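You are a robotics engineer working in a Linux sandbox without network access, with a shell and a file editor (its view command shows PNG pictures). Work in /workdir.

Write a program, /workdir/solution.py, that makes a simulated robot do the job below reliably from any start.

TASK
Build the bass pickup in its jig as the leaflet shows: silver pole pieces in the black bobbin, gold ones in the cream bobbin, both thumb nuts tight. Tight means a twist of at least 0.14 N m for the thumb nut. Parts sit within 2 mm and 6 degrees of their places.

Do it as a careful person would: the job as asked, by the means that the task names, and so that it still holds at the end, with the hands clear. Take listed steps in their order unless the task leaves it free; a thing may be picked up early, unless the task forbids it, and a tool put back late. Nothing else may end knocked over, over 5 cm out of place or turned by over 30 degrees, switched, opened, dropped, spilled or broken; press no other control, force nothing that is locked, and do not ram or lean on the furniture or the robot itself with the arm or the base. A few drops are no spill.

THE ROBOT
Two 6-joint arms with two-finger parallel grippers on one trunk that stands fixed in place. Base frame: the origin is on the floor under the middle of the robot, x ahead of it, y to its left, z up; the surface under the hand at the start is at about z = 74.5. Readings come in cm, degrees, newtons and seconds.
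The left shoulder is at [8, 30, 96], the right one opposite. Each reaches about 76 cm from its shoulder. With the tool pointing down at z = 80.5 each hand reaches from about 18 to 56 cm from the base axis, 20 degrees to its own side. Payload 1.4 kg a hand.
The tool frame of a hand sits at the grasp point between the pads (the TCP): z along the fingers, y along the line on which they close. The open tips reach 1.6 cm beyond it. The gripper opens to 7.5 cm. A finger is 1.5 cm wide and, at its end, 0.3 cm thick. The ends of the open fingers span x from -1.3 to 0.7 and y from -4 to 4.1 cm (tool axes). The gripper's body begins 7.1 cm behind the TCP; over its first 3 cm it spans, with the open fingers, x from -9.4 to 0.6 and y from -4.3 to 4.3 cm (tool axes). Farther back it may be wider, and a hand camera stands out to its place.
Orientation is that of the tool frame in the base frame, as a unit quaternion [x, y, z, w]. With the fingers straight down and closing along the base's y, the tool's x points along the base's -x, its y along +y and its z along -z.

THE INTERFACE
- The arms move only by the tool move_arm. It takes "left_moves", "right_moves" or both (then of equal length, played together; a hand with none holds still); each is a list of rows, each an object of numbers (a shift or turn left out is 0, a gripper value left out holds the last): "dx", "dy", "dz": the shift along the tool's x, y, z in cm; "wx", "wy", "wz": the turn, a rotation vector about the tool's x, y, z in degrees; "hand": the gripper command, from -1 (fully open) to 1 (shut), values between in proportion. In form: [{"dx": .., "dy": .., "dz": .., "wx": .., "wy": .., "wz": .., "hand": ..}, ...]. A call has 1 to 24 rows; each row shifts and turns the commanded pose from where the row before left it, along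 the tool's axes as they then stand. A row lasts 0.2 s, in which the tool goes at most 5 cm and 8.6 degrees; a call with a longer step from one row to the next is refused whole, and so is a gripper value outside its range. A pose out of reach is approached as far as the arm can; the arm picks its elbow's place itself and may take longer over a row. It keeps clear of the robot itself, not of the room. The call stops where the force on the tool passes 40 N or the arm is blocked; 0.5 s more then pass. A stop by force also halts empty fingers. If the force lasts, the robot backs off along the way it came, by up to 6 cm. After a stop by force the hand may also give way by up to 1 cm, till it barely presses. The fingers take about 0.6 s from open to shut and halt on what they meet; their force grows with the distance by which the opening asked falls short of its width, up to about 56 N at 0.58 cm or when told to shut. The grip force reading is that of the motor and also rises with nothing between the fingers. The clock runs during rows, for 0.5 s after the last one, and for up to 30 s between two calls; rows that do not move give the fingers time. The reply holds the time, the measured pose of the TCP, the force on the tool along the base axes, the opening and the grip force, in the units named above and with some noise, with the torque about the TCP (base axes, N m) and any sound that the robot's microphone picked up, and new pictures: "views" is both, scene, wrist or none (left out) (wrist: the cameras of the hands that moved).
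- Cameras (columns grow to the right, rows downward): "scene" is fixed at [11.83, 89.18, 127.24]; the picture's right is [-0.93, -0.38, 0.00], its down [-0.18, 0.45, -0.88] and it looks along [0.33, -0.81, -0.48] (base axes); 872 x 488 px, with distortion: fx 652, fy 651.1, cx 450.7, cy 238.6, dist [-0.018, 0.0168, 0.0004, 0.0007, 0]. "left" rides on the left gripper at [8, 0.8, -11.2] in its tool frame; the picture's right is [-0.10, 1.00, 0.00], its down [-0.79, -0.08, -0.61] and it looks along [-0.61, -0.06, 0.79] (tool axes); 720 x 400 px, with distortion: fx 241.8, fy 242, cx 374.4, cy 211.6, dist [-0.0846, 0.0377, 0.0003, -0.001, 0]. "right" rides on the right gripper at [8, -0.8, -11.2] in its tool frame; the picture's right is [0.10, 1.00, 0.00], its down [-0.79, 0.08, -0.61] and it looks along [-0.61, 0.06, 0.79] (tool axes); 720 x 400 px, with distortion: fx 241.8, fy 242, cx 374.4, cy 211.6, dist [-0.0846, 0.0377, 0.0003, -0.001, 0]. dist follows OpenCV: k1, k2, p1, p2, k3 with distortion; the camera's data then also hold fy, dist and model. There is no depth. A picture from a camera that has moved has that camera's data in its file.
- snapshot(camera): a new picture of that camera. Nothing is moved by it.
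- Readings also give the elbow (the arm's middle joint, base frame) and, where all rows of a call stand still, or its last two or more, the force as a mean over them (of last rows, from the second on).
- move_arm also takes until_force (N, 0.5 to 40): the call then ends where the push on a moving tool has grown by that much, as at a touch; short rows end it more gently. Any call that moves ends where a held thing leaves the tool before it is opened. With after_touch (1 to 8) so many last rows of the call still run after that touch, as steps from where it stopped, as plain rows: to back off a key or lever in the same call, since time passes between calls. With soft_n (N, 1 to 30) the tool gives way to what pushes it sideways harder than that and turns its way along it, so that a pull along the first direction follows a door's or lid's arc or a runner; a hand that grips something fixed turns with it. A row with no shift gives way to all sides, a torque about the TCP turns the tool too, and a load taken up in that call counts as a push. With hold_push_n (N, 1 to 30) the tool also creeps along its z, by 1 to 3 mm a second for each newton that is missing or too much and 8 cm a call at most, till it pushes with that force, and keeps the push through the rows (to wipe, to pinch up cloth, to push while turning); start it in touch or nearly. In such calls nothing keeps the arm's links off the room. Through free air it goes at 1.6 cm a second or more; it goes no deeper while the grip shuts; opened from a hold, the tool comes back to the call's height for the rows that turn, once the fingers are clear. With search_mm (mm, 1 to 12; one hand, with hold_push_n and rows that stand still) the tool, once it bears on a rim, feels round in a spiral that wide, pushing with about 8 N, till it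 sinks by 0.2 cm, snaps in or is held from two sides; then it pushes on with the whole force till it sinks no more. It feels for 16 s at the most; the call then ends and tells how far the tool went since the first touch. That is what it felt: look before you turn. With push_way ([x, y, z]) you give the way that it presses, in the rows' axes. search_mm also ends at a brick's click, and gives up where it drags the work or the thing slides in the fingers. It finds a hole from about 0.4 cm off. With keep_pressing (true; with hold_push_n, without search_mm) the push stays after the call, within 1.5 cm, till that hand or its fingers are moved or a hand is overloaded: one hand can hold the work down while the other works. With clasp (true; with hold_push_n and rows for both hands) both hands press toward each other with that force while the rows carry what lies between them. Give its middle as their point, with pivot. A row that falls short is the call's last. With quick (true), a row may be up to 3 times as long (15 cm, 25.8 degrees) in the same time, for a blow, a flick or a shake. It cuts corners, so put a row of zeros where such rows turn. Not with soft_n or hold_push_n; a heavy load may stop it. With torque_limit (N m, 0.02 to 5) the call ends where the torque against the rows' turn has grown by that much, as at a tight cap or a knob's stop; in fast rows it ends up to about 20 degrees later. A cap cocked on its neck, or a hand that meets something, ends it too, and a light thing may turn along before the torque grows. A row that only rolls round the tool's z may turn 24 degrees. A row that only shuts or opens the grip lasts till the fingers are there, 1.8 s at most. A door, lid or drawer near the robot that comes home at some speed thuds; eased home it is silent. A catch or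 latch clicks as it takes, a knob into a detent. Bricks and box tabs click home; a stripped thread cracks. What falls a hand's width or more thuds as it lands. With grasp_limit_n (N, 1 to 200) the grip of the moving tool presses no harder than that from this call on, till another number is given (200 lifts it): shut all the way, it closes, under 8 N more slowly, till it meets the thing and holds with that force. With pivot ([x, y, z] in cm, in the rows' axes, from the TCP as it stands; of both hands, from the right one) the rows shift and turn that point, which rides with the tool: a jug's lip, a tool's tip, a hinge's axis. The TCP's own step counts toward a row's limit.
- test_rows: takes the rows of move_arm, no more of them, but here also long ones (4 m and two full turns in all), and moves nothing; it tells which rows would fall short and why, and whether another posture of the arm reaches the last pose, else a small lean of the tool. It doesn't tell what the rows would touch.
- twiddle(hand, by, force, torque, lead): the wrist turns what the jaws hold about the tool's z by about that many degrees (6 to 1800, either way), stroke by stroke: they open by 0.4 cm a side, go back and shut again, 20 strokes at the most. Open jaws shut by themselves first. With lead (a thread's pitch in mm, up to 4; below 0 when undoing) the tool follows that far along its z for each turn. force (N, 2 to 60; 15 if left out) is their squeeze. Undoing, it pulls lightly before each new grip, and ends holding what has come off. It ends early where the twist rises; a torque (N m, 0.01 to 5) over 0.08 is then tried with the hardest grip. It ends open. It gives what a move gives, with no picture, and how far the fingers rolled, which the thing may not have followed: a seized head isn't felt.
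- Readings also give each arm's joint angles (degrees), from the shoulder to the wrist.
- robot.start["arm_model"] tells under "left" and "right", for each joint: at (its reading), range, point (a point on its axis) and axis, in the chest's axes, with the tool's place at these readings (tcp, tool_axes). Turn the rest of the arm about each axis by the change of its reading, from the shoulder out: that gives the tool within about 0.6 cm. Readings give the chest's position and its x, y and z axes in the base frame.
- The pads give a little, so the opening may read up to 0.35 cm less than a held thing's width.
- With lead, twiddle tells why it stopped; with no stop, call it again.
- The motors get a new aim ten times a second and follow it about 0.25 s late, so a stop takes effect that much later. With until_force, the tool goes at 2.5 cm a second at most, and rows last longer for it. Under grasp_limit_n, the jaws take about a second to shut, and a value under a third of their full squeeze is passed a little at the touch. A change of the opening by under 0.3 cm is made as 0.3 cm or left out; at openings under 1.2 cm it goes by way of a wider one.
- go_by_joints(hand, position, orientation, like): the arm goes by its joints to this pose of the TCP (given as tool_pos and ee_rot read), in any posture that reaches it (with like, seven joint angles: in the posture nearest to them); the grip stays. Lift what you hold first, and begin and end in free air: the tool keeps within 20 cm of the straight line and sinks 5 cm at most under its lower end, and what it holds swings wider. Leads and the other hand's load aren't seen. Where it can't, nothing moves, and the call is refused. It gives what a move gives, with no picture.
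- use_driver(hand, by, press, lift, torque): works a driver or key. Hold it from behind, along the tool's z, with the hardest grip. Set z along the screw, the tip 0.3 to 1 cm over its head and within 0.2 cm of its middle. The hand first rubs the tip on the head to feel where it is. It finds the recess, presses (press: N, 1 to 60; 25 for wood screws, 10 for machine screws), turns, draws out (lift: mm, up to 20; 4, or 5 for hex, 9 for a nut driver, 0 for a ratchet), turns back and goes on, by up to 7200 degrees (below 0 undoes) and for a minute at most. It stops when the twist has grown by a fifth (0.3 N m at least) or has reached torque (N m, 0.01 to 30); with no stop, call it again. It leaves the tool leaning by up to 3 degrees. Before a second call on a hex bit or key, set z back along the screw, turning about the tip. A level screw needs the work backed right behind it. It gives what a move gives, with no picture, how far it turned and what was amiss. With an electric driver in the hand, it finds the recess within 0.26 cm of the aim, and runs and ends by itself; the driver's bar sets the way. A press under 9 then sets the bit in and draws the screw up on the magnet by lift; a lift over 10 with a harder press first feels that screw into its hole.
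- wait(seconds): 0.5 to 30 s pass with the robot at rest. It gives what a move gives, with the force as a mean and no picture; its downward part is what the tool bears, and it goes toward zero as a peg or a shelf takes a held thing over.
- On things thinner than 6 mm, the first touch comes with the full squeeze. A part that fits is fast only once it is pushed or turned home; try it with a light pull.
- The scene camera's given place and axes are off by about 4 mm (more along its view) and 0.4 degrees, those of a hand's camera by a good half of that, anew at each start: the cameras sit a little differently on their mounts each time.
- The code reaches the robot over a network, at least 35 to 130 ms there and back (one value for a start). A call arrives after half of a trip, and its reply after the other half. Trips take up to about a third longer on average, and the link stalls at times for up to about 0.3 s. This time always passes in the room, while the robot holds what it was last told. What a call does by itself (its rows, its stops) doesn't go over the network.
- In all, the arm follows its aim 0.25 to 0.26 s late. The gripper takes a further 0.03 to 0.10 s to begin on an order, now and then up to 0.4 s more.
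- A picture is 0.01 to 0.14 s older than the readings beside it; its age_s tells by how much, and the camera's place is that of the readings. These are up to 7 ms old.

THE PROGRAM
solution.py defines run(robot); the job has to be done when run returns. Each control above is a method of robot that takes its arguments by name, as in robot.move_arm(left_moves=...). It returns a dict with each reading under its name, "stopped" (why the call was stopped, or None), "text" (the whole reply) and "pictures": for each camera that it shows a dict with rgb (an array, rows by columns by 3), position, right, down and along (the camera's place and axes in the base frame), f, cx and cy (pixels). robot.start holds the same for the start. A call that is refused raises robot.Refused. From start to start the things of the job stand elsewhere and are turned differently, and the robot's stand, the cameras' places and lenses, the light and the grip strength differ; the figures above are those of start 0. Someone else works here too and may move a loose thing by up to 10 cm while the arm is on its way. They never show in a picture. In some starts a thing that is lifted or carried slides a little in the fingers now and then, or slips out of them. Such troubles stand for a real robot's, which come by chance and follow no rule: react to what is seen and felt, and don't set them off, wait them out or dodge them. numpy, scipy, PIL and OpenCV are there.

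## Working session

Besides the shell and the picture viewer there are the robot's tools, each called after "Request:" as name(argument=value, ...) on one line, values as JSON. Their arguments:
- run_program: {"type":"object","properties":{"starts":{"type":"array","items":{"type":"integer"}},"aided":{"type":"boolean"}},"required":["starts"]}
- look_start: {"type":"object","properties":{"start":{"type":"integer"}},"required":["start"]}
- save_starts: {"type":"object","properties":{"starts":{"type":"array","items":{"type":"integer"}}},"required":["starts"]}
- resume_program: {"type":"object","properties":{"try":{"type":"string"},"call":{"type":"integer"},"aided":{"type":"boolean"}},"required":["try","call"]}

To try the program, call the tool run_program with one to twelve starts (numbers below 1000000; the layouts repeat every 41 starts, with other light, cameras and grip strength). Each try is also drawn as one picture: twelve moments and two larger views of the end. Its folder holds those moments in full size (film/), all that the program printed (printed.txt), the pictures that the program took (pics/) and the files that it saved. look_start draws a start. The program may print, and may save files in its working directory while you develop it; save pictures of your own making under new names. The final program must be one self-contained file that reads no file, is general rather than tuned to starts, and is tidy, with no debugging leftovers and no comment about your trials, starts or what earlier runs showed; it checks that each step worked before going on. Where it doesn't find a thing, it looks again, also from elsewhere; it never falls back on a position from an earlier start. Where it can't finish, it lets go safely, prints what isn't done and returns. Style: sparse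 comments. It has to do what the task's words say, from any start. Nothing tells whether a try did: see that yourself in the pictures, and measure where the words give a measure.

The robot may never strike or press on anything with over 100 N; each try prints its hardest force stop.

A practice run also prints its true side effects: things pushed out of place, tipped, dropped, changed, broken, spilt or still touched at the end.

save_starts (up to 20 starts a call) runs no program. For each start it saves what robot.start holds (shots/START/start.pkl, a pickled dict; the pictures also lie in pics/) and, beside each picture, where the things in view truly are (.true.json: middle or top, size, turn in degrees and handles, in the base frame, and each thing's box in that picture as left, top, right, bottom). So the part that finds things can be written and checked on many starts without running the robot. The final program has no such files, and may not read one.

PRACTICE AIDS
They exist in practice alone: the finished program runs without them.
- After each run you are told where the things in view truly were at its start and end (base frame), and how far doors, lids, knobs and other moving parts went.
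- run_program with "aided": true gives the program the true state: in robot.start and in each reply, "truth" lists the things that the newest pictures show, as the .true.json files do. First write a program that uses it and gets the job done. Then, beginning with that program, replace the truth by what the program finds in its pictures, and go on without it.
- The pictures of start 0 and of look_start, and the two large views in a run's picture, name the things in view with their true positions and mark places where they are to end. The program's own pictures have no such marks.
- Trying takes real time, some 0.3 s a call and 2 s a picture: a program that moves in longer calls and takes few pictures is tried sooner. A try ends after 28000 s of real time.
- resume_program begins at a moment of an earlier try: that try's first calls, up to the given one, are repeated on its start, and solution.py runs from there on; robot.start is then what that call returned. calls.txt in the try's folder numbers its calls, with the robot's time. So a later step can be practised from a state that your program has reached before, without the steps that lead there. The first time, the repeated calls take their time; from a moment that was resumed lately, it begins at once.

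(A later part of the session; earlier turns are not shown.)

```bash
cd /workdir; cat src/bench.py
```

```text
from rig import *

STOCK = ((COVER, 1), (BOBBIN, 2), (NUT, 2), (POLE, 8))


def truth(bench, shape, T): return bench.robot.error(shape, T)  # dev
class Part:
    """A part's pose is None while it is lost, and sharp once it has been measured from near by."""

    def __init__(self, shape):
        self.shape, self.pose, self.paleness = shape, None, 0.0
        self.sharp, self.fitted, self.failures = False, False, 0


def backed(T, distance):
    """The pose drawn back upward in the plane of its fingers."""
    return frame(None, distance * unit([0, 0, 1] - T[2, 1] * T[:3, 1])) @ T


def between_pads(T):
    """Where closing fingers bring a round part that was at T (tool axes)."""
    slant, pad = T[1, 2] * (abs(T[1, 2]) < 0.85), frame(None, (0, 0, 1.05))
    T = pad @ frame(rot(np.degrees(np.arcsin(slant)) * unit(np.cross([0, 1, 0], T[:3, 2])))) @ inv(pad) @ T
    return frame(T[:3, :3], T[:3, 3] * [1, 0, 1])


def distinct(marks, order, gap, count):
    """The first so many in this order whose marks lie apart."""
    chosen = []
    while len(order) and len(chosen) < count:
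        chosen.append(order[0])
        order = order[np.linalg.norm(marks[order] - marks[order[0]], axis=1) > gap]
    return np.array(chosen)


def spread_in(R, turn, shift):
    """A covariance of turns and shifts that are given along the axes R."""
    both = np.kron(np.eye(2), R)
    return both @ np.diag(np.r_[turn, shift]) ** 2 @ both.T


class Bench(Rig):
    """Finding, taking and setting down the parts."""

    def __init__(self, robot, board):
        super().__init__(robot, board)
        self.parts = [Part(shape) for shape, count in STOCK for _ in range(count)]
        self.studs = [frame(None, (0, y, PLATE + 0.65)) for y in (-STUD, STUD)]
        self.held, self.holder, self.in_hand, self.held_width = None, None, None, 0.0
        self.exit, self.alike, self.shade = np.eye(4), None, 0
        self.misses, self.pushed, self.chance = [], [], np.random.default_rng(0)

    def things(self, but=None, near=None):
        found = [(p.shape, p.pose) for p in self.parts if p is not but and p is not self.held and p.pose is not None] + [RAILS_AT]
        return [(shape, T) for shape, T in found if near is None or np.linalg.norm(T[:3, 3] - near[:3, 3]) < shape.radius + 7]

    def map_room(self, but=None):
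        self.room.update(self.things(but) + [(STUD_POST, T) for T in self.studs])

    def take_stock(self, views, wanted=None):
        """Looks in the views for the wanted part, or for all that are lost."""
        evidence = Evidence(views, self.board)
        for thing in self.things():
            evidence.explain(*thing)
        for shape, _ in STOCK:
            lost = [p for p in self.parts if p.shape is shape and p.pose is None and wanted in (None, p)]
            for part, T in zip(lost, evidence.find(shape, len(lost), self.things(), self.misses) if lost else []):
                part.pose, part.sharp = T, wanted is part or shape is POLE and abs(T[2, 2]) > 0.9
                part.paleness = paleness(shape, T, views) if shape in (POLE, BOBBIN) else 0.0
                note("found", shape.name, T[:3, 3], T[:3, 2], "%.2f" % part.paleness, truth(self, shape, T))
        self.map_room()

    def views_of(self, targets, distance, turns):
        """Pictures of the targets from these sides, by the hand that sees them better."""
        views = []
        for target, turn in zip(targets, turns):
            options = {hand: self.viewpoint(hand, target, distance, turn) for hand in HANDS}
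            hand = min(HANDS, key=lambda h: options[h][0] + 1.5 * (h not in self.busy))
            if options[hand][0] < np.inf:
                views.append(self.view_from(self.use(hand), options[hand][1]))
        return views

    def look_for(self, part, trail=()):
        """Seeks a part at the place where it was last and along its trail, and then farther round it."""
        place, views = np.r_[part.pose[:2, 3], 0.5], []
        if support(*place[:2]) > 1 and self.refit(part, self.views_of([part.pose[:3, 3]] * 2, 16, (-30, 30))):
            part.sharp = True
            return
        for targets, turns in (([place, place, *trail], (-35, 35, 35, -35)), (place + lattice((7, -7), (7, -7), [0]), (0, 0, 0, 0))):
            views += self.views_of(targets, 20, np.add(turns, self.chance.normal() * 10 * min(part.failures, 2)))
            part.pose = None
            self.take_stock(views, part)
            if part.pose is not None:
                part.sharp = np.linalg.norm(part.pose[:2, 3] - place[:2]) < 6
                return
        raise Trouble(f"a {part.shape.name} is lost")

    def refit(self, part, views, reach=0.6):
        """Measures a part anew where it rests. Tells whether it is there."""
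        spread = spread_in(np.eye(3), (0.5, 0.5, 4), (reach / 2, reach / 2, 0.02))
        others = self.things(part, part.pose)
        T, _, share = max((fit_part(part.shape, part.pose, spread, views, r, others) for r in (0.1, reach)), key=lambda fit: fit[2])
        note("  refit", part.shape.name, "share %.2f" % share, twist(T, part.pose), [v.agree for v in views], truth(self, part.shape, T))
        if share > 0.22:
            part.pose = T
        return share > (0.22 if reach < 0.5 else 0.3)

    def spots(self, part, toward, count=5):
        """Free, flat places where a part can be set down."""
        self.map_room(part)
        size = part.shape.radius
        P = move(inv(self.board), lattice(np.arange(28, 54, 2.0), np.arange(-46, 47, 2.0), [FELT_HEIGHT]))
        ring = np.concatenate([circle(np.zeros(3), r, 16)[:, 0] for r in np.linspace(0.1, 1, 5)])
        ground, around = support(P[:, 0], P[:, 1]), P[:, None] + ring * (size + 0.6)
        flat = np.ptp(support(around[..., 0], around[..., 1]), axis=1) < 0.01
        T = np.array([frame(None, (*p[:2], z)) for p, z in zip(P, ground)])
        free = flat & (ground < 0.1) & (self.room.gaps(T, ring * (size + 1.2), [1])[0] > -1.0)
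        roomy = sum(np.maximum(self.room.gaps(T, ring * (size + more), [2])[0], -2) for more in (1, 3, 6))
        cost = np.linalg.norm(P - toward, axis=1) / 20 + np.abs(move(self.board, P)[:, 0] - 42) / 8 - roomy / 2 - ground
        chosen = []
        for k in np.flatnonzero(free)[np.argsort(cost[free])]:
            if len(chosen) < count and all(np.linalg.norm(T[k, :3, 3] - other[:3, 3]) > 12 for other in chosen):
                chosen.append(T[k])
        return chosen

    def rests(self, part, toward, ways):
        """Poses in which the part may be set down on its way."""
        return [spot @ raised(way, -move(way, part.shape.points)[:, 2].min()) for spot in self.spots(part, toward) for way in ways]

    def hardness(self, grasps, at):
        """What the easiest grasp of a part at this pose costs, with the arm, the tool's pose and the grasp's number."""
        options = []
        for arm in self.arms.values():
            cost, T = reach_costs(arm, self.room, grasps, at)
            k = np.argmin(cost + grasps.costs)
            options.append((min(cost[k] + grasps.costs[k], HOPELESS), arm, T[k], k))
        return min(options, key=lambda option: option[0])

    def pushes(self, shape, at):
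        """The pushes that the arms can give a part at this pose: their costs, the new poses, and each one's arm, path and kind."""
        found = []
        # A corner in a hole presses the part down, and felt then holds it fast.
        for in_hole in (False, True)[:1 + int(support(*at[:2, 3]) < 0)]:
            frames, poses, risks = slides(self.room, shape, at, in_hole)
            fingers, efforts = PUSHERS[in_hole]
            for arm, line in ((arm, line) for arm in self.arms.values() for line in np.flatnonzero(np.isfinite(risks).any(1))):
                T = frames[line] @ fingers[:, None]
                on = T[:, 0, :2, 2] @ unit(at[:2, 3] - arm.shoulder) > 0.65 * np.linalg.norm(T[:, 0, :2, 2], axis=1)
                if on.any():
                    T, cost = T[on], np.maximum.accumulate(arm.strain(T[on][:, ::2]), 1) + efforts[on, None]
                    on = cost < np.inf
                    cost[on] += self.room.crowding(T[:, ::2][on], 0.0, 0.0)
                    cost = risks[line] + 0.3 * np.maximum.accumulate(cost, 1).repeat(2, 1)[:, 1:]
                    kind = np.r_[frames[line, 0, :2, 0], in_hole]
                    found += [(cost[:, k].min(), poses[line, k], (arm, raised(T[cost[:, k].argmin(), :k + 1], -0.45 * in_hole), poses[line, k], kind))
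                              for k in np.flatnonzero(cost.min(0) < np.inf)]
        return found

    def remoteness(self, T):
        """A rough measure of how hard flat parts are to bring within reach: best is near, pointing at a shoulder and not behind the board."""
        out = T[..., None, :2, 3] - [arm.shoulder for arm in self.arms.values()]
        far = (np.linalg.norm(out, axis=-1) + 3 * np.abs(unit(out) @ T[..., :2, :1])[..., 0]).min(-1)
        x, y = T[..., 0, 3], T[..., 1, 3]
        return 0.7 * (far.clip(60, None) + (x > 10) * (support(x, y) < 0) * np.maximum(36 - np.abs(y), 0))

    def plan_push(self, part):
        """Looks some pushes ahead for a way to where a flat part is easier to take. Gives the gain and the first push."""
        grasps, beam, seen, plans = GRASPS[part.shape.name], [(0.0, part.pose, None)], [], []
        failed = [kind for place, kind in self.pushed if np.linalg.norm(place - part.pose[:3, 3]) < 1.5]
        for depth in range(10):
            seen += [at for _, at, _ in beam]
            options = [(cost + 1 + more + 4 * sum(first is None and np.linalg.norm(push[3] - kind) < 0.6 for kind in failed), end, first or push)
                       for cost, at, first in beam for more, end, push in self.pushes(part.shape, at)]
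            ends = np.array([end for _, end, _ in options] + seen)
            marks = np.c_[ends[:, :2, 3], 3 * np.linalg.matrix_power(ends[:, :2, :2], 2)[:, 0]]
            costs = np.array([cost for cost, _, _ in options] + [-np.inf] * len(seen)) + self.remoteness(ends)
            chosen = np.array([k for k in distinct(marks, np.argsort(costs), 1.0, 150) if k < len(options)])
            if not len(chosen):
                break
            hard = np.array([self.hardness(grasps, ends[k])[0] for k in chosen])
            plans += [(h >= HOPELESS, costs[k] + h, options[k][2]) for k, h in zip(chosen, hard)]
            beam = [options[k] for k in distinct(marks, chosen[np.argsort(costs[chosen] + hard)], 2.5, 6)]
            note("   beam", len(options), "%.1f %.1f" % ((costs[chosen] + hard).min(), hard.min()), *[np.r_[T[:2, 3], (rotvec(T[:3, :3])[2] + 90) % 180 - 90].round() for _, T, _ in beam])
            if hard.min() < (3 if depth < 2 else HOPELESS):
                break
        _, cost, push = min(plans, key=lambda plan: plan[:2], default=(True, np.inf, None))
        return self.remoteness(part.pose) + self.hardness(grasps, part.pose)[0] - cost, push

    def push(self, part, arm, path, end, kind):
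        self.pushed.append((part.pose[:3, 3], kind))
        self.use(arm.hand)
        self.map_room()
        self.travel(arm, raised(path[0], 2.4), opening=0.0)
        for height in (1.3, 0.9, 0.0):
            arm.look()
            arm.line(raised(path[0], height), 0.7, free=height > 0)
        note("  push from", twist(arm.pose, path[0]), arm.q, truth(self, part.shape, part.pose))
        arm.follow([arm.joints_for(shifted(a, twist(b, a) * k / 3)) for a, b in zip(path, path[1:]) for k in (1, 2, 3)], free=False)
        note("  push to", twist(arm.pose, path[-1]), arm.q, truth(self, part.shape, end))
        start, part.pose, part.sharp = part.pose, end, False
        arm.line(frame(None, 0.5 * unit((path[0] - path[-1])[:3, 3]) + (0, 0, 2.5)) @ arm.pose, 0.7)
        self.map_room()
        way = (start - end)[:3, 3] * [1, 1, 0]
        self.look_for(part, [np.r_[end[:2, 3], 0.5] + share * way for share in (0.5, 1.0) if np.linalg.norm(way) > 8])

    def ease(self, part, stuck):
        """Moves a part that is hard to take to a better place, if that is worth it. Tells whether it did."""
        self.map_room(part)
        if part.shape.name in ROUGH_GRASPS:
            cost, arm, T, k = self.hardness(ROUGH_GRASPS[part.shape.name], part.pose)
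            note("rough", part.shape.name, part.pose[:3, 3], arm.hand, "%.1f" % cost, arm.joints_for(T))
            if cost >= HOPELESS or not stuck:
                return False
            self.pick(part, arm, T, ROUGH_GRASPS[part.shape.name], k)
            self.set_down()
            return True
        if abs(part.pose[2, 2]) < 0.5 or part.pose[2, 3] > PLATE:
            return False
        gain, push = self.plan_push(part)
        note("push", part.shape.name, part.pose[:3, 3], "yaw %.0f gain %.1f" % ((rotvec(part.pose[:3, :3])[2] + 90) % 180 - 90, gain), *(push and (push[0].hand, push[2][:3, 3], "%.0f" % ((rotvec(push[2][:3, :3])[2] + 90) % 180 - 90), push[1][0][2, :3], push[1][0][:2, 3], (push[1][-1] - push[1][0])[:2, 3], push[3][2]) or ()))
        if push is None or gain < 0 and not stuck:
            return False
        self.push(part, *push)
        return True

    def route(self, part, goal):
        """The first leg of a part's best way to its goal: the grasp's cost, the arm, its pose, the grasps, the one to use, and where to go."""
        shape, grasps = part.shape, GRASPS[part.shape.name]
        halfway, on_side = (part.pose[:3, 3] + goal[:3, 3]) / 2, shape is BOBBIN and abs(part.pose[2, 2]) < 0.5
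        self.map_room(part)

        def costs(at):
            return np.array([reach_costs(arm, self.room, grasps, at)[0] for arm in self.arms.values()])

        if on_side:
            part.pose = max(part.pose @ grasps.alike, key=lambda T: T[2, 0] + 0.1 * unit(T[:3, 3]) @ T[:3, 2])
            grasps = FACE_GRASPS
        start = costs(part.pose) + grasps.costs + [[0.3 * (hand not in self.busy)] for hand in HANDS]
        start += self.chance.random(start.shape) * min(part.failures, 3)
        if on_side:
            # Let go at this slant, it falls flat.
            targets = self.rests(part, halfway, SPINS[::3] @ frame(rot([0, -45, 0])))
            total = start + [costs(at) for at in targets]
        else:
            end = costs(goal) + np.where(grasps.exits.any(1) | (shape is not BOBBIN), 0, np.inf)
            targets, total = [goal], (start + end)[None]
        if not on_side and total.min() > REGRASP + 1:
            ways = {NUT: [np.eye(4), *SPINS[::3] @ frame(NUT_LYING)], POLE: [np.eye(4), *SPINS[:18:3] @ frame(LYING)]}.get(shape, SPINS[:18:3])
            rests = self.rests(part, halfway, ways)
            there = np.array([costs(at) for at in rests])
            last = (there + end + grasps.costs).min((1, 2)) + REGRASP
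            more = np.array([((c + there + grasps.costs).min((1, 2)) + last).min() for c in there]) + REGRASP
            targets, total = targets + rests, np.r_[total, start + there + np.minimum(last, more)[:, None, None]]
        leg, hand, k = np.unravel_index(total.argmin(), total.shape)
        arm = self.arms[HANDS[hand]]
        note("route", shape.name, part.pose[:3, 3], arm.hand, "cost %.1f direct %.1f start %.1f" % (total.min(), total[0].min(), start[hand, k]), "to", targets[leg][:3, 3], targets[leg][:3, 2], "G", rotvec(DOWN @ grasps.poses[k][:3, :3]).round(), grasps.poses[k][:3, 3])
        cost = start[hand, k] if np.isfinite(total.min()) else np.inf
        return cost, arm, reach_costs(arm, self.room, grasps, part.pose)[1][k], grasps, k, targets[leg]

    def pick(self, part, arm, T, grasps, number):
        self.use(arm.hand)
        self.map_room(part)
        grasp, self.alike = inv(part.pose) @ T, grasps.alike
        width, self.exit = grasps.widths[number], frame(None, grasps.exits[number])
        in_holes = grasps.exits[number].any()
        spare = 0.65 if in_holes else next((s for s in (1.8, 1.4, 1.0) if self.room.gaps(T, finger_points(width + s), [1])[0] > 0), 0.8)
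        self.map_room()
        self.travel(arm, backed(T @ self.exit, 2.0 if in_holes else part.shape.size[2] / 2 + 2.5), opening=width + spare)
        stops, views = [grasp @ self.exit] * int(in_holes) + [grasp], []
        for k in range(8):
            views.append(arm.look())
            if not self.refit(part, views[-1:], 0.3 if k else 0.6):
                self.give_up(part, arm, "is not where it was")
            off = twist(part.pose @ stops[0], arm.pose)
            note("  off", off, arm.q)
            if np.linalg.norm(off[3:5]) < 0.17 + 0.03 * k and abs(off[5]) < 0.11 + 0.03 * k + 0.2 * (len(stops) - 1):
                stops.pop(0)
                if not stops:
                    break
            if k == 7 or arm.line(part.pose @ stops[0], 1.0):
                self.give_up(part, arm, "cannot be reached")
        if part.shape is POLE:
            before, part.paleness = part.paleness, (part.paleness + 2 * paleness(part.shape, part.pose, views)) / 3
            note("  paleness %.2f -> %.2f" % (before, part.paleness))
            self.check_colour(part, before, arm)
        if in_holes:
            arm.sink(FINGER_CORNER, move(arm.pose, FINGER_CORNER)[2] - 0.25)
        arm.grip(0, GRIP[part.shape.name])
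        note("  closed", arm.width, width)
        if not width - 0.45 < arm.width < width + 0.3:
            self.misses.append(part.pose[:3, 3])
            arm.grip(width + spare)
            self.give_up(part, arm, "was missed by the fingers")
        view = arm.look()
        if part.shape in (POLE, NUT):
            part.pose = view.tool @ between_pads(inv(view.tool) @ part.pose)
        self.refit(part, [view], 0.3)
        self.held, self.holder, self.in_hand, self.held_width = part, arm, inv(view.tool) @ part.pose, arm.width
        note("  in hand", self.in_hand[:3, 3], self.in_hand[:3, 2])
        self.map_room()
        self.check(arm.line(backed(arm.pose, 2.5), 1.0))

    def give_up(self, part, arm, why):
        part.sharp = False
        if arm:
            self.withdraw(arm)
        raise Trouble(f"the {part.shape.name} {why}")

    def check_colour(self, part, before, arm=None):
        if part.paleness * self.shade < 0 <= before * self.shade:
            if arm:
                self.withdraw(arm)
            raise Trouble(f"the {part.shape.name} is of the other colour")

    def check(self, stopped=None):
        """Makes sure that the part is still in the hand."""
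        if self.holder.width < self.held_width - 0.4 or stopped:
            raise Trouble(stopped or "the part slipped out")

    def see_held(self):
        """Measures where the part sits in the fingers; how far it is from the camera cannot be seen."""
        arm, shape = self.holder, self.held.shape
        view = arm.look()
        T = view.tool @ self.in_hand
        sight, others = unit(T[:3, 3] - view.T[:3, 3]), self.things(near=T)
        spread = spread_in(view.tool[:3, :3], (0.7, 1.0 if shape in (POLE, NUT) else 3.0, 0.7), (0, 0, 0))
        spread[3:, 3:] = 0.12 ** 2 * (np.eye(3) - 0.97 * np.outer(sight, sight))
        fits = [fit_part(shape, T, spread, [view], 0.3, others)]
        fits += [fit_part(shape, T, spread, [view], 0.1, others), fit_part(shape, T, 6 * spread, [view], 0.65, others)]
        T = fits[np.argmax([fit[2] - handicap for fit, handicap in zip(fits, (0, 0.03, 0.12))])][0]
        note("  held", shape.name, "shares", np.array([f[2] for f in fits]), twist(inv(view.tool) @ T, self.in_hand), view.agree, truth(self, shape, T))
        self.in_hand = inv(view.tool) @ T

    def carry(self, target, height):
        """Brings the held part to this height over its target. Gives the pose that it is to take there."""
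        arm, shape = self.holder, self.held.shape
        grasps = Grasps([(inv(self.in_hand), self.held_width, 0.0, None)], self.alike)
        cost, T = reach_costs(arm, self.room, grasps, target, spare=0.4, least=-0.25)
        note("carry cost", cost)
        if not np.isfinite(cost[0]):
            raise Trouble(f"the {shape.name} sits badly in the hand")
        self.travel(arm, raised(T[0], height), move(self.in_hand, shape.points))
        self.check()
        return T[0] @ self.in_hand

    def lower(self, pose):
        """Moves the held part onto this pose and lets go."""
        arm = self.holder
        for height in (0.6, -0.1):
            self.see_held()
            goal = raised(pose, height) @ inv(self.in_hand)
            self.check(arm.line(goal, 0.5, free=height > 0))
            note("  lower", twist(arm.pose, goal))
        self.release(pose)

    def release(self, pose):
        arm, part = self.holder, self.held
        arm.grip(self.held_width + 0.7)
        part.pose, part.sharp, self.held = pose, False, None
        self.withdraw(arm)
        self.map_room()

    def withdraw(self, arm):
        out = arm.pose @ self.exit
        arm.follow([arm.joints_for(backed(out, height)) for height in (0, 0.6, 1.2, 1.9, 2.6)])

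    def set_down(self):
        """Frees the hand: a part that is still held is put on a free spot just as it sits in the fingers."""
        arm, part = self.holder, self.held
        arm.grip(0, GRIP[part.shape.name])
        if arm.width > self.held_width - 0.4:
            arm.line(raised(arm.pose, 2.0))
            load = move(self.in_hand, part.shape.points)
            now = frame((arm.pose @ self.in_hand)[:3, :3]) @ inv(self.in_hand)
            low = min(move(now, load)[:, 2].min(), move(now, finger_points(arm.width))[:, 2].min() - 0.1)
            poses = np.array([raised(spot, -low) @ turn @ now for spot in self.spots(part, arm.pose[:3, 3]) for turn in SPINS])
            goal = poses[np.argmin(arm.strain(poses) + arm.strain(raised(poses, 3.0)) + self.room.crowding(raised(poses, 0.3), arm.width, 0.7))]
            self.travel(arm, raised(goal, 1.5), load)
            arm.look()
            arm.line(goal, 0.5, free=False)
        self.release(arm.pose @ self.in_hand)

    def fetch(self, part, goal):
        """Ends with the part in a hand that can put it at its goal."""
        before = part.paleness
        for _ in range(10):
            for _ in range(2):
                if not part.sharp:
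                    self.look_for(part)
            self.check_colour(part, before)
            cost, *grasp, target = self.route(part, goal)
            if cost > 4.5 and self.ease(part, np.isinf(cost) or part.failures > 1):
                continue
            if np.isinf(cost):
                self.give_up(part, None, "is out of the hands' reach")
            self.pick(part, *grasp)
            if target is goal:
                return
            self.lower(self.carry(target, 1.5))
        raise Trouble(f"the {part.shape.name} cannot be taken the right way")


REGRASP, HOPELESS = 2.0, 14.0
GRIP = {"pole": 25, "nut": 25, "bobbin": 28, "cover": 28}
```

```bash
cd /workdir; cat src/arm.py src/rig.py
```

```text
from board import *

# A finger's outline as its camera sees it (tool axes, y from the pad outward).
FINGER = np.array([(0.825, 1.664, -4.2), (0.74, 0.629, -1.481), (0.717, 0.16, 1.219), (0.602, -0.055, 1.29), (-0.379, -0.072, 1.24),
                   (-1.572, -0.094, -0.206), (-3.648, 0.045, -2.523)])
SMALLEST_STEP = np.array([0.03, 0.04, 0.06, 0.08, 0.1, 0.3])
JITTER = np.array([0.05, 0.1, 0.08, 0.12, 0.12, 0.15])
FULL_OPENING = 7.5
BEAM = ((-20.0, -44.5, 70.0), (14.6, 44.5, 86.6))
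HAND_CORNERS = np.r_[lattice([7.4, 10.7], [-2.1, 2.1], [-10.3, -13.2]), lattice([-9.4, 0.7], [-6.5, 6.5], [-5.5, -10.0])]


def finger_edges(width):
    out = []
    for s in (1, -1):
        Y = (FINGER + [0, width / 2, 0]) * [1, s, 1]
        ways = [(0, s, 0)] * 2 + [(0.6, 0, 0.8)] + [(0, -s, 0)] * 3
        out += [segment(a, b, way, 0.25) for a, b, way in zip(Y, Y[1:], ways)]
    return np.concatenate(out)


def finger_border(inner, outer):
    top = inner.max(-1)
    return (np.ptp(inner, axis=-1) < 0.3 * top + 8) & (top < 110) & (outer.sum(-1) > 1.25 * inner.sum(-1))


def gravity_torques(hand, q):
    T, chain = forward(hand, q, True)
    p = [link[:3, 3] for link in chain]
    masses = [((p[1] + p[2]) / 2, 1.3, 1), ((p[2] + p[3]) / 2, 1.0, 2), (p[4], 0.7, 3), (move(T, [-4.4, 0, -11]), 0.9, 5)]
    return np.array([sum(np.cross(c - p[j], [0, 0, -0.0981 * m]) @ chain[j][:3, JOINT_AXES[j]] for c, m, last in masses if j <= last)
                     for j in range(6)])


def twist(T, origin):
    """The turn and shift, in outer axes, that take origin to T."""
    return np.r_[rotvec(T[:3, :3] @ origin[:3, :3].T), T[:3, 3] - origin[:3, 3]]


class Arm:
    """One arm. A Kalman filter learns from the pictures where the hand truly is for given readings.

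    Its state: base (6), joint zeros (6), joint sag (6), joint play (6), camera mount (6), passing joint errors (6), zoom.
    """

    def __init__(self, robot, hand, board):
        self.robot, self.hand, self.board = robot, hand, board
        self.shoulder = move(inv(board), (6.0, 30.0 * SIDE[hand], 0))[:2]
        self.q, self.slack = None, np.zeros(6)
        self.passing = np.array([0.12, 0.12, 0.15, 0.2, 0.25, 0.25])
        self.x = np.r_[np.zeros(12), 0, 0.1, 0.1, 0.7, 0.7, 0, np.zeros(19)]
        self.P = np.diag(np.r_[0.2, 0.2, 0.5, 0.8, 0.8, 0.4, [2.5] * 6, 0, 0.1, 0.15, 0.5, 0.8, 0, 0.1, 0.03, 0.03, 0.05, 0.15, 0.15,
                               [0.4] * 3, [0.4] * 3, self.passing, 0.7] ** 2)
        self.take(robot.start)
        self.command, self.lag, self.sag = None, np.array([0.27, 0.95, 0.52, 0.5, 0.53, 0.4]), np.array([0, -0.15, -0.13, 0, 0, 0])
        self.given_mount = inv(self.read) @ View(robot.start["pictures"][hand]).given
        self.mount, self.mount_spread = self.given_mount.copy(), np.diag([0.15, 0.15, 0.15, 0.45, 0.25, 0.5, 0.001]) ** 2

    def take(self, reply):
        self.reply, self.width = reply, reply[self.hand + "_grip_width"]
        s, a = SIDE[self.hand], reply[self.hand + "_joint angles"]
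        q = np.array([-s * a[0], a[1], a[3], a[4], s * (a[5] - 90), s * a[6]])
        T, chain = forward(self.hand, q, True)
        J = np.radians([np.cross(link[:3, k], T[:3, 3] - link[:3, 3]) for link, k in zip(chain, JOINT_AXES)]).T
        q = q + J.T @ np.linalg.solve(J @ J.T + 0.04 * np.eye(3), reply[self.hand + "_tool_pos"] - T[:3, 3])
        self.read = forward(self.hand, q)
        if self.q is not None:
            self.slack = np.clip(self.slack + (q - self.q) / 0.25, -1, 1)
            keep = np.ones(37)
            keep[30:36] = np.exp(-np.linalg.norm(q - self.q) / 40 - np.abs(q - self.q).clip(0, 1) / 8)
            self.x, self.P = self.x * keep, self.P * np.outer(keep, keep)
            self.P[30:36, 30:36] += np.diag(self.passing ** 2 * (1 - keep[30:36] ** 2))
        self.q = q

    def camera_at(self, q, x=None, torques=None):
        x = self.x if x is None else x
        torques = gravity_torques(self.hand, q) if torques is None else torques
        T = forward(self.hand, q + x[6:12] + x[12:18] * torques + x[18:24] * self.slack + x[30:36])
        return frame(rot(x[:3]), x[3:6]) @ inv(self.board) @ T @ self.given_mount @ frame(rot(x[24:27]), x[27:30])

    def tool_at(self, q):
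        return self.camera_at(q) @ inv(self.mount)

    @property
    def pose(self):
        return self.tool_at(self.q)

    def reading_for(self, T):
        """The read pose at which the tool is truly at T."""
        read = self.board @ T
        for _ in range(4):
            read = read @ inv(self.tool_at(joints(self.hand, read)[0])) @ T
        return read

    def strain(self, T):
        """How awkward the arm's posture is with the tool at these poses; inf where it cannot get."""
        x = self.x
        hand = self.mount @ inv(self.given_mount @ frame(rot(x[24:27]), x[27:30]))
        q, stretch = joints(self.hand, self.board @ inv(frame(rot(x[:3]), x[3:6])) @ T @ hand)
        q = q - x[6:12] - x[12:18] * gravity_torques(self.hand, [0, 45, 70, 45, 0, 0])
        spare = np.minimum(q - JOINT_LOW, JOINT_HIGH - q)[..., [0, 1, 3, 4, 5]].min(-1)
        cost = np.maximum(stretch - 45.5, 0) ** 2 / 6 + np.maximum(1 - spare / 12, 0) ** 2 * 2 + np.maximum(q[..., 2] - 140, 0) / 15
        fine = (stretch < LONGEST) & (spare > 0) & (q[..., 2] < JOINT_HIGH[2])
        P = placed(forward(self.hand, q[fine]), HAND_CORNERS)
        fine[fine] = np.maximum(P - BEAM[1], BEAM[0] - P).max(-1).min(-1) > 1.7
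        return np.where(fine, cost, np.inf)

    def look(self, picture=None):
        """Takes a picture and learns the hand's place from the board in it."""
        view = View(picture or self.robot.snapshot(camera=self.hand)["pictures"][self.hand])
        torques = gravity_torques(self.hand, self.q)
        view.T, view.f = self.camera_at(self.q), view.f * (1 + self.x[36] / 100)
        H = np.zeros((7, 37))
        H[:6] = np.stack([twist(self.camera_at(self.q, self.x + d, torques), view.T) for d in 0.01 * np.eye(37)], 1) / 0.01
        H[6, 36] = 1
        S = H @ self.P @ H.T + np.diag([0.03, 0.03, 0.03, 0.01, 0.01, 0.01, 0.01]) ** 2
        doubt = math.sqrt(np.trace(S[:3, :3])) * 4.2 + math.sqrt(np.trace(S[3:6, 3:6])) * 10
        change, spread, view.agree = fit_camera(view, S, max(2 * doubt, 10))
        view.spread, view.change = spread, change
        K = self.P @ H.T @ np.linalg.inv(S)
        self.x, self.P = self.x + K @ change, self.P - K @ (S - spread) @ K.T
        left = twist(view.T, self.camera_at(self.q))
        self.x = self.x + K @ np.r_[left, 0]
        if self.width > FULL_OPENING - 0.1:
            self.find_fingers(view)
        view.tool = view.T @ inv(self.mount)
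        view.hands = [(view.tool, self.width)]
        return view

    def find_fingers(self, view):
        def measure(view, reach):
            E = finger_edges(self.width)
            uv, n, ok = in_picture(view, E)
            off, contrast = seek(view, uv, n, reach, finger_border)
            ok &= contrast > 0
            return E[ok, 0], (uv + off[:, None] * n)[ok], n[ok]

        seen, zoom, view.T = view.T, view.f, self.mount
        _, spread, agree = fit_camera(view, self.mount_spread, 60 * math.sqrt(self.mount_spread[5, 5]), measure)
        if agree > 45:
            self.mount, self.mount_spread = view.T, spread + np.diag([0.01] * 6 + [0]) ** 2
        view.T, view.f = seen, zoom

    def play(self, commands, openings={}, **options):
        """Sends commanded poses (base frame) as rows, with openings by their numbers. Gives the reason if the call was stopped.

        The robot keeps two decimals of a row, so the command is followed in those too.
        """
        rows, last = [], self.command
        for number, T in enumerate(commands):
            start, d = last, twist(T, last)
            n = max(1, math.ceil(max(np.linalg.norm(d[:3]) / 8.3, np.linalg.norm(d[3:]) / 4.8)))
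            for k in range(n):
                step = inv(last) @ shifted(start, d * (k + 1) / n)
                row = np.r_[step[:3, 3], rotvec(step[:3, :3])].round(2)
                rows.append(dict(zip(("dx", "dy", "dz", "wx", "wy", "wz"), row.tolist())))
                last = last @ frame(rot(row[3:]), row[:3])
            if number in openings:
                rows[-1]["hand"] = float(np.clip(1 - 2 * openings[number] / FULL_OPENING, -1, 1))
        for k in range(0, len(rows), 24):
            self.take(self.robot.move_arm(**{self.hand + "_moves": rows[k:k + 24]}, **options))
            if self.reply["stopped"]:
                stopped = self.reply["stopped"]
                self.sync()
                return stopped
        self.command = last
        if max(joints(self.hand, T)[1] for T in commands) > LONGEST - 0.2:
            self.sync()
        return None

    def sync(self):
        """Makes the commanded pose known again."""
        self.command = self.read
        try:
            self.take(self.robot.go_by_joints(hand=self.hand, position=self.read[:3, 3].tolist(),
                                              orientation=Rotation.from_matrix(self.read[:3, :3]).as_quat().tolist()))
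        except self.robot.Refused as refusal:
            print("Refused:", refusal)

    def drag(self, q):
        """How far each joint trails its command; the shoulder's friction grows with its load."""
        return self.lag * [1, 0.3 + 0.078 * abs(gravity_torques(self.hand, q)[1]), 1, 1, 1, 1]

    def follow(self, path, free=True, **options):
        """Leads the joints through the readings in path, each commanded ahead by what its friction holds it back."""
        lead = np.clip((joints(self.hand, self.command)[0] - self.q - self.sag) / self.drag(self.q), -1, 1)
        lead = np.where(np.abs(path[-1] - self.q) < SMALLEST_STEP, 0, lead)
        commands, last, start = [], self.q, self.q
        for q in path:
            lead, last = np.clip(lead + (q - last) / SMALLEST_STEP * 2 * (np.abs(np.array(path) - start).max(0) > SMALLEST_STEP), -1, 1), q
            commands.append(forward(self.hand, q + lead * self.drag(q) + self.sag))
        stopped = self.play(commands, **options)
        if free and not stopped and np.linalg.norm(twist(forward(self.hand, last), self.read)[3:]) > 0.6:
            note("  short", last - self.q, self.q)
            self.sync()
            return "the arm fell short" if np.abs(last - self.q).max() > 4 else None
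        if free and not stopped and last[2] > 50:
            short = np.clip(last - self.q, -0.5, 0.5) * (np.abs(lead) > 0.99) * (np.abs(self.q - start) > 1.0)
            self.lag, self.sag = np.clip(self.lag + 0.1 * short * lead, 0.1, 2.0), self.sag + 0.08 * short
        return stopped

    def joints_for(self, T):
        return np.clip(joints(self.hand, self.reading_for(T))[0], JOINT_LOW - 1, JOINT_HIGH + 1)

    def line(self, T, step=1.5, **options):
        start = self.pose
        d = twist(T, start)
        n = max(1, math.ceil(max(np.linalg.norm(d[:3]) / (4 * step), np.linalg.norm(d[3:]) / step)))
        return self.follow([self.joints_for(shifted(start, d * k / n)) for k in range(1, n + 1)], **options)

    def sunk(self, q, point, height):
        """The joints q with the shoulder turned till a point of the tool is at this height."""
        q, step = q.copy(), np.array([0, 0.1, 0, 0, 0, 0])
        for _ in range(2):
            a, b = (move(self.tool_at(p), point)[2] for p in (q, q + step))
            q += step * (height - a) / (b - a)
        return q

    def sink(self, point, height):
        """Moves by the shoulder alone, so that the other joints stay where their friction holds them."""
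        goal = self.sunk(self.q, point, height)
        n = 1 + int(abs(move(self.pose, point)[2] - height) / 0.3)
        return self.follow([self.q + (goal - self.q) * (k + 1) / n for k in range(n)], free=False)

    def aim(self, points, goals, tolerance=0.04, tries=10):
        """Inches a few joints till sinking will bring the points of the tool onto their goals. Gives the miss that is left."""
        points, goals = np.atleast_2d(points), np.atleast_2d(goals)
        middle, height, extra = points.mean(0), goals[:, 2].mean(), np.zeros(6)

        def entry(q):
            return move(self.tool_at(self.sunk(q, middle, height)), points)[:, :2].ravel()

        for k in range(tries + 1):
            for more in (0.0, 0.2, 0.4):
                if not 0.15 < move(self.pose, middle)[2] - height < 1.0:
                    self.sink(middle, height + 0.5 + more)
            miss = goals[:, :2].ravel() - entry(self.q)
            worst = np.linalg.norm(miss.reshape(-1, 2), axis=1).max()
            if worst < tolerance or k == tries:
                return worst
            J = np.stack([entry(self.q + 0.1 * step) - entry(self.q) for step in np.eye(6)], 1) / 0.1
            rise = np.array([move(self.tool_at(self.q + 0.1 * step) - self.pose, middle)[2] for step in np.eye(6)]) / 0.1
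            lever, plans = np.linalg.norm(J, axis=0) / math.sqrt(len(points)), []
            for chosen in ([5, 2], [5, 3], [0, 2], [0, 3], [5, 0]) if len(points) == 1 else ([0, 2, 5], [0, 3, 5], [0, 2, 4], [0, 3, 4]):
                d = np.zeros(6)
                d[chosen] = np.linalg.lstsq(J[:, chosen], miss, rcond=None)[0]
                d *= np.abs(d) * lever > 0.6 * tolerance
                plans.append((np.linalg.norm(miss - J @ d) + (d != 0) @ (JITTER * lever) + 0.2 * abs(rise @ d) + 0.02 * np.abs(d).sum(), d))
            d, before = min(plans, key=lambda plan: plan[0])[1], self.q
            command = self.q + self.sag + d + np.sign(d) * (0.55 + extra) * self.drag(self.q)
            command[1] -= 0.4 * (k % 2)
            self.play([forward(self.hand, command)])
            extra = np.where((self.q - before) * d < 0.3 * d ** 2, extra + 0.2, 0)
            note("    aim %.2f" % worst, d, self.q - before)

    def grip(self, width, force=200):
        return self.play([self.command], {0: width}, grasp_limit_n=force)
from plan import *

HANDS = tuple(SIDE)
SURVEYS = [((-20, -7, 6), (-32, -16, 0, 16, 32), 24, 0), ((-26, -13, 0, 13), (-40, -24, -8, 8, 24, 40), 20, 25),
           ((-21, -10, 1, 12), (-44, -31, -18, -6, 6, 18, 31, 44), 17, -25)]


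class Trouble(Exception):
    """A step did not go as planned."""


class Rig:
    """The robot at its table: both arms and the way from place to place."""

    def __init__(self, robot, board):
        self.robot, self.board, self.room = robot, board, Room(board)
        self.arms = {hand: Arm(robot, hand, self.board) for hand in HANDS}
        for hand, arm in self.arms.items():
            arm.look(robot.start["pictures"][hand])
            arm.sync()
        self.busy, self.surveys = set(HANDS), 0

    def use(self, hand):
        """Gives this arm, with the other one out of the way."""
        for other in self.busy - {hand}:
            self.park(self.arms[other])
        if hand not in self.busy:
            self.arms[hand].sync()
        self.busy = {hand}
        return self.arms[hand]

    def park(self, arm):
        s = SIDE[arm.hand]
        self.travel(arm, inv(self.board) @ frame(tool(40 * s, 0), (23, 44 * s, 99)))

    def travel(self, arm, goal, load=None, opening=None):
        """Up, across by the joints at a height that is clear, and down."""
        start = arm.pose
        for height in np.arange(min(start[2, 3], goal[2, 3]), 32, 1.5):
            stops = [arm.joints_for(raised(T, max(height - T[2, 3], 0))) for T in (start, goal)]
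            across = np.array([arm.tool_at(q) for q in self.between(arm, *stops, 3.0)])
            if self.room.clearance(across, max(arm.width, opening or 0), load).min() > 1.5:
                break
        path = [arm.q]
        for T in self.steps(start, max(height - start[2, 3], 0)):
            path.append(arm.joints_for(T))
        options = {} if opening is None else {"openings": {len(path) - 1: opening}, "grasp_limit_n": 200}
        path += self.between(arm, path[-1], stops[1], 7.0)
        path += [arm.joints_for(T) for T in self.steps(goal, max(height - goal[2, 3], 0))[-2::-1] + [goal]]
        stopped = arm.follow(path[1:], **options)
        if stopped:
            raise Trouble(stopped)

    @staticmethod
    def steps(T, rise):
        n = math.ceil(rise / 2.0)
        return [raised(T, rise * (k + 1) / n) for k in range(n)]

    @staticmethod
    def between(arm, a, b, step):
        span = np.linalg.norm(forward(arm.hand, a)[:3, 3] - forward(arm.hand, b)[:3, 3])
        n = max(1, math.ceil(max(np.abs(b - a).max(), 2 * span) / step))
        return [a + (b - a) * (k + 1) / n for k in range(n)]

    def viewpoint(self, hand, target, distance, turn=0.0):
        """The best pose from which the hand's camera has the target in free sight, after its cost. Rolled, it can look down behind the jig."""
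        arm = self.arms[hand]
        toward = target[:2] - arm.shoulder
        rolls = (-100, -70, 0, 70, 100) if target[0] > JIG[1][0] else [0]
        yaw, lean, roll, far, row = lattice(range(-60, 61, 15), range(-20, 66, 5), rolls, [1, 1.2, 1.45, 1.75], [-0.3, -0.42, -0.55]).T
        T = hinge(2, math.degrees(math.atan2(toward[1], toward[0])) + yaw, 0) @ hinge(1, -lean, 0) @ hinge(2, roll, 0) @ frame(DOWN)
        sight = np.einsum("nij,nj->ni", T[:, :3, :3] @ arm.mount[:3, :3], unit(np.c_[0 * row, row, 1 + 0 * row]))
        T[:, :3, 3] = target - distance * far[:, None] * sight - T[:, :3, :3] @ arm.mount[:3, 3]
        cost = 0.3 * arm.strain(T) + np.abs(yaw + 0.4 * roll - turn) / 30 + 6 * (1 + sight[:, 2]) + 2.5 * (far - 1) + 3 * np.abs(row + 0.42) + 0.5 * (roll != 0)
        on = cost < np.inf
        cost[on] += np.where(self.room.clearance(T[on], FULL_OPENING) < 2.5, np.inf, 0)
        return cost.min(), T[cost.argmin()]

    def view_from(self, arm, pose):
        try:
            self.travel(arm, pose, opening=FULL_OPENING)
        except Trouble as trouble:
            print("On the way to a viewpoint:", trouble)
        return arm.look()

    def survey(self):
        """Pictures of the whole table from both hands, each time from other places."""
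        xs, ys, distance, turn = SURVEYS[self.surveys % len(SURVEYS)]
        self.surveys += 1
        targets = [(x, y, 0) for k, y in enumerate(ys) for x in xs[::1 if k % 2 else -1]]
        options = {hand: [self.viewpoint(hand, target, distance, turn * SIDE[hand]) for target in targets] for hand in HANDS}
        costs = {hand: np.array([cost for cost, _ in options[hand]]) for hand in HANDS}
        views = []
        for hand in HANDS:
            arm = self.use(hand)
            for k in np.flatnonzero(costs[hand] < np.minimum(*costs.values()) + 1.5)[::int(SIDE[hand])]:
                views.append(self.view_from(arm, options[hand][k][1]))
        return views
```

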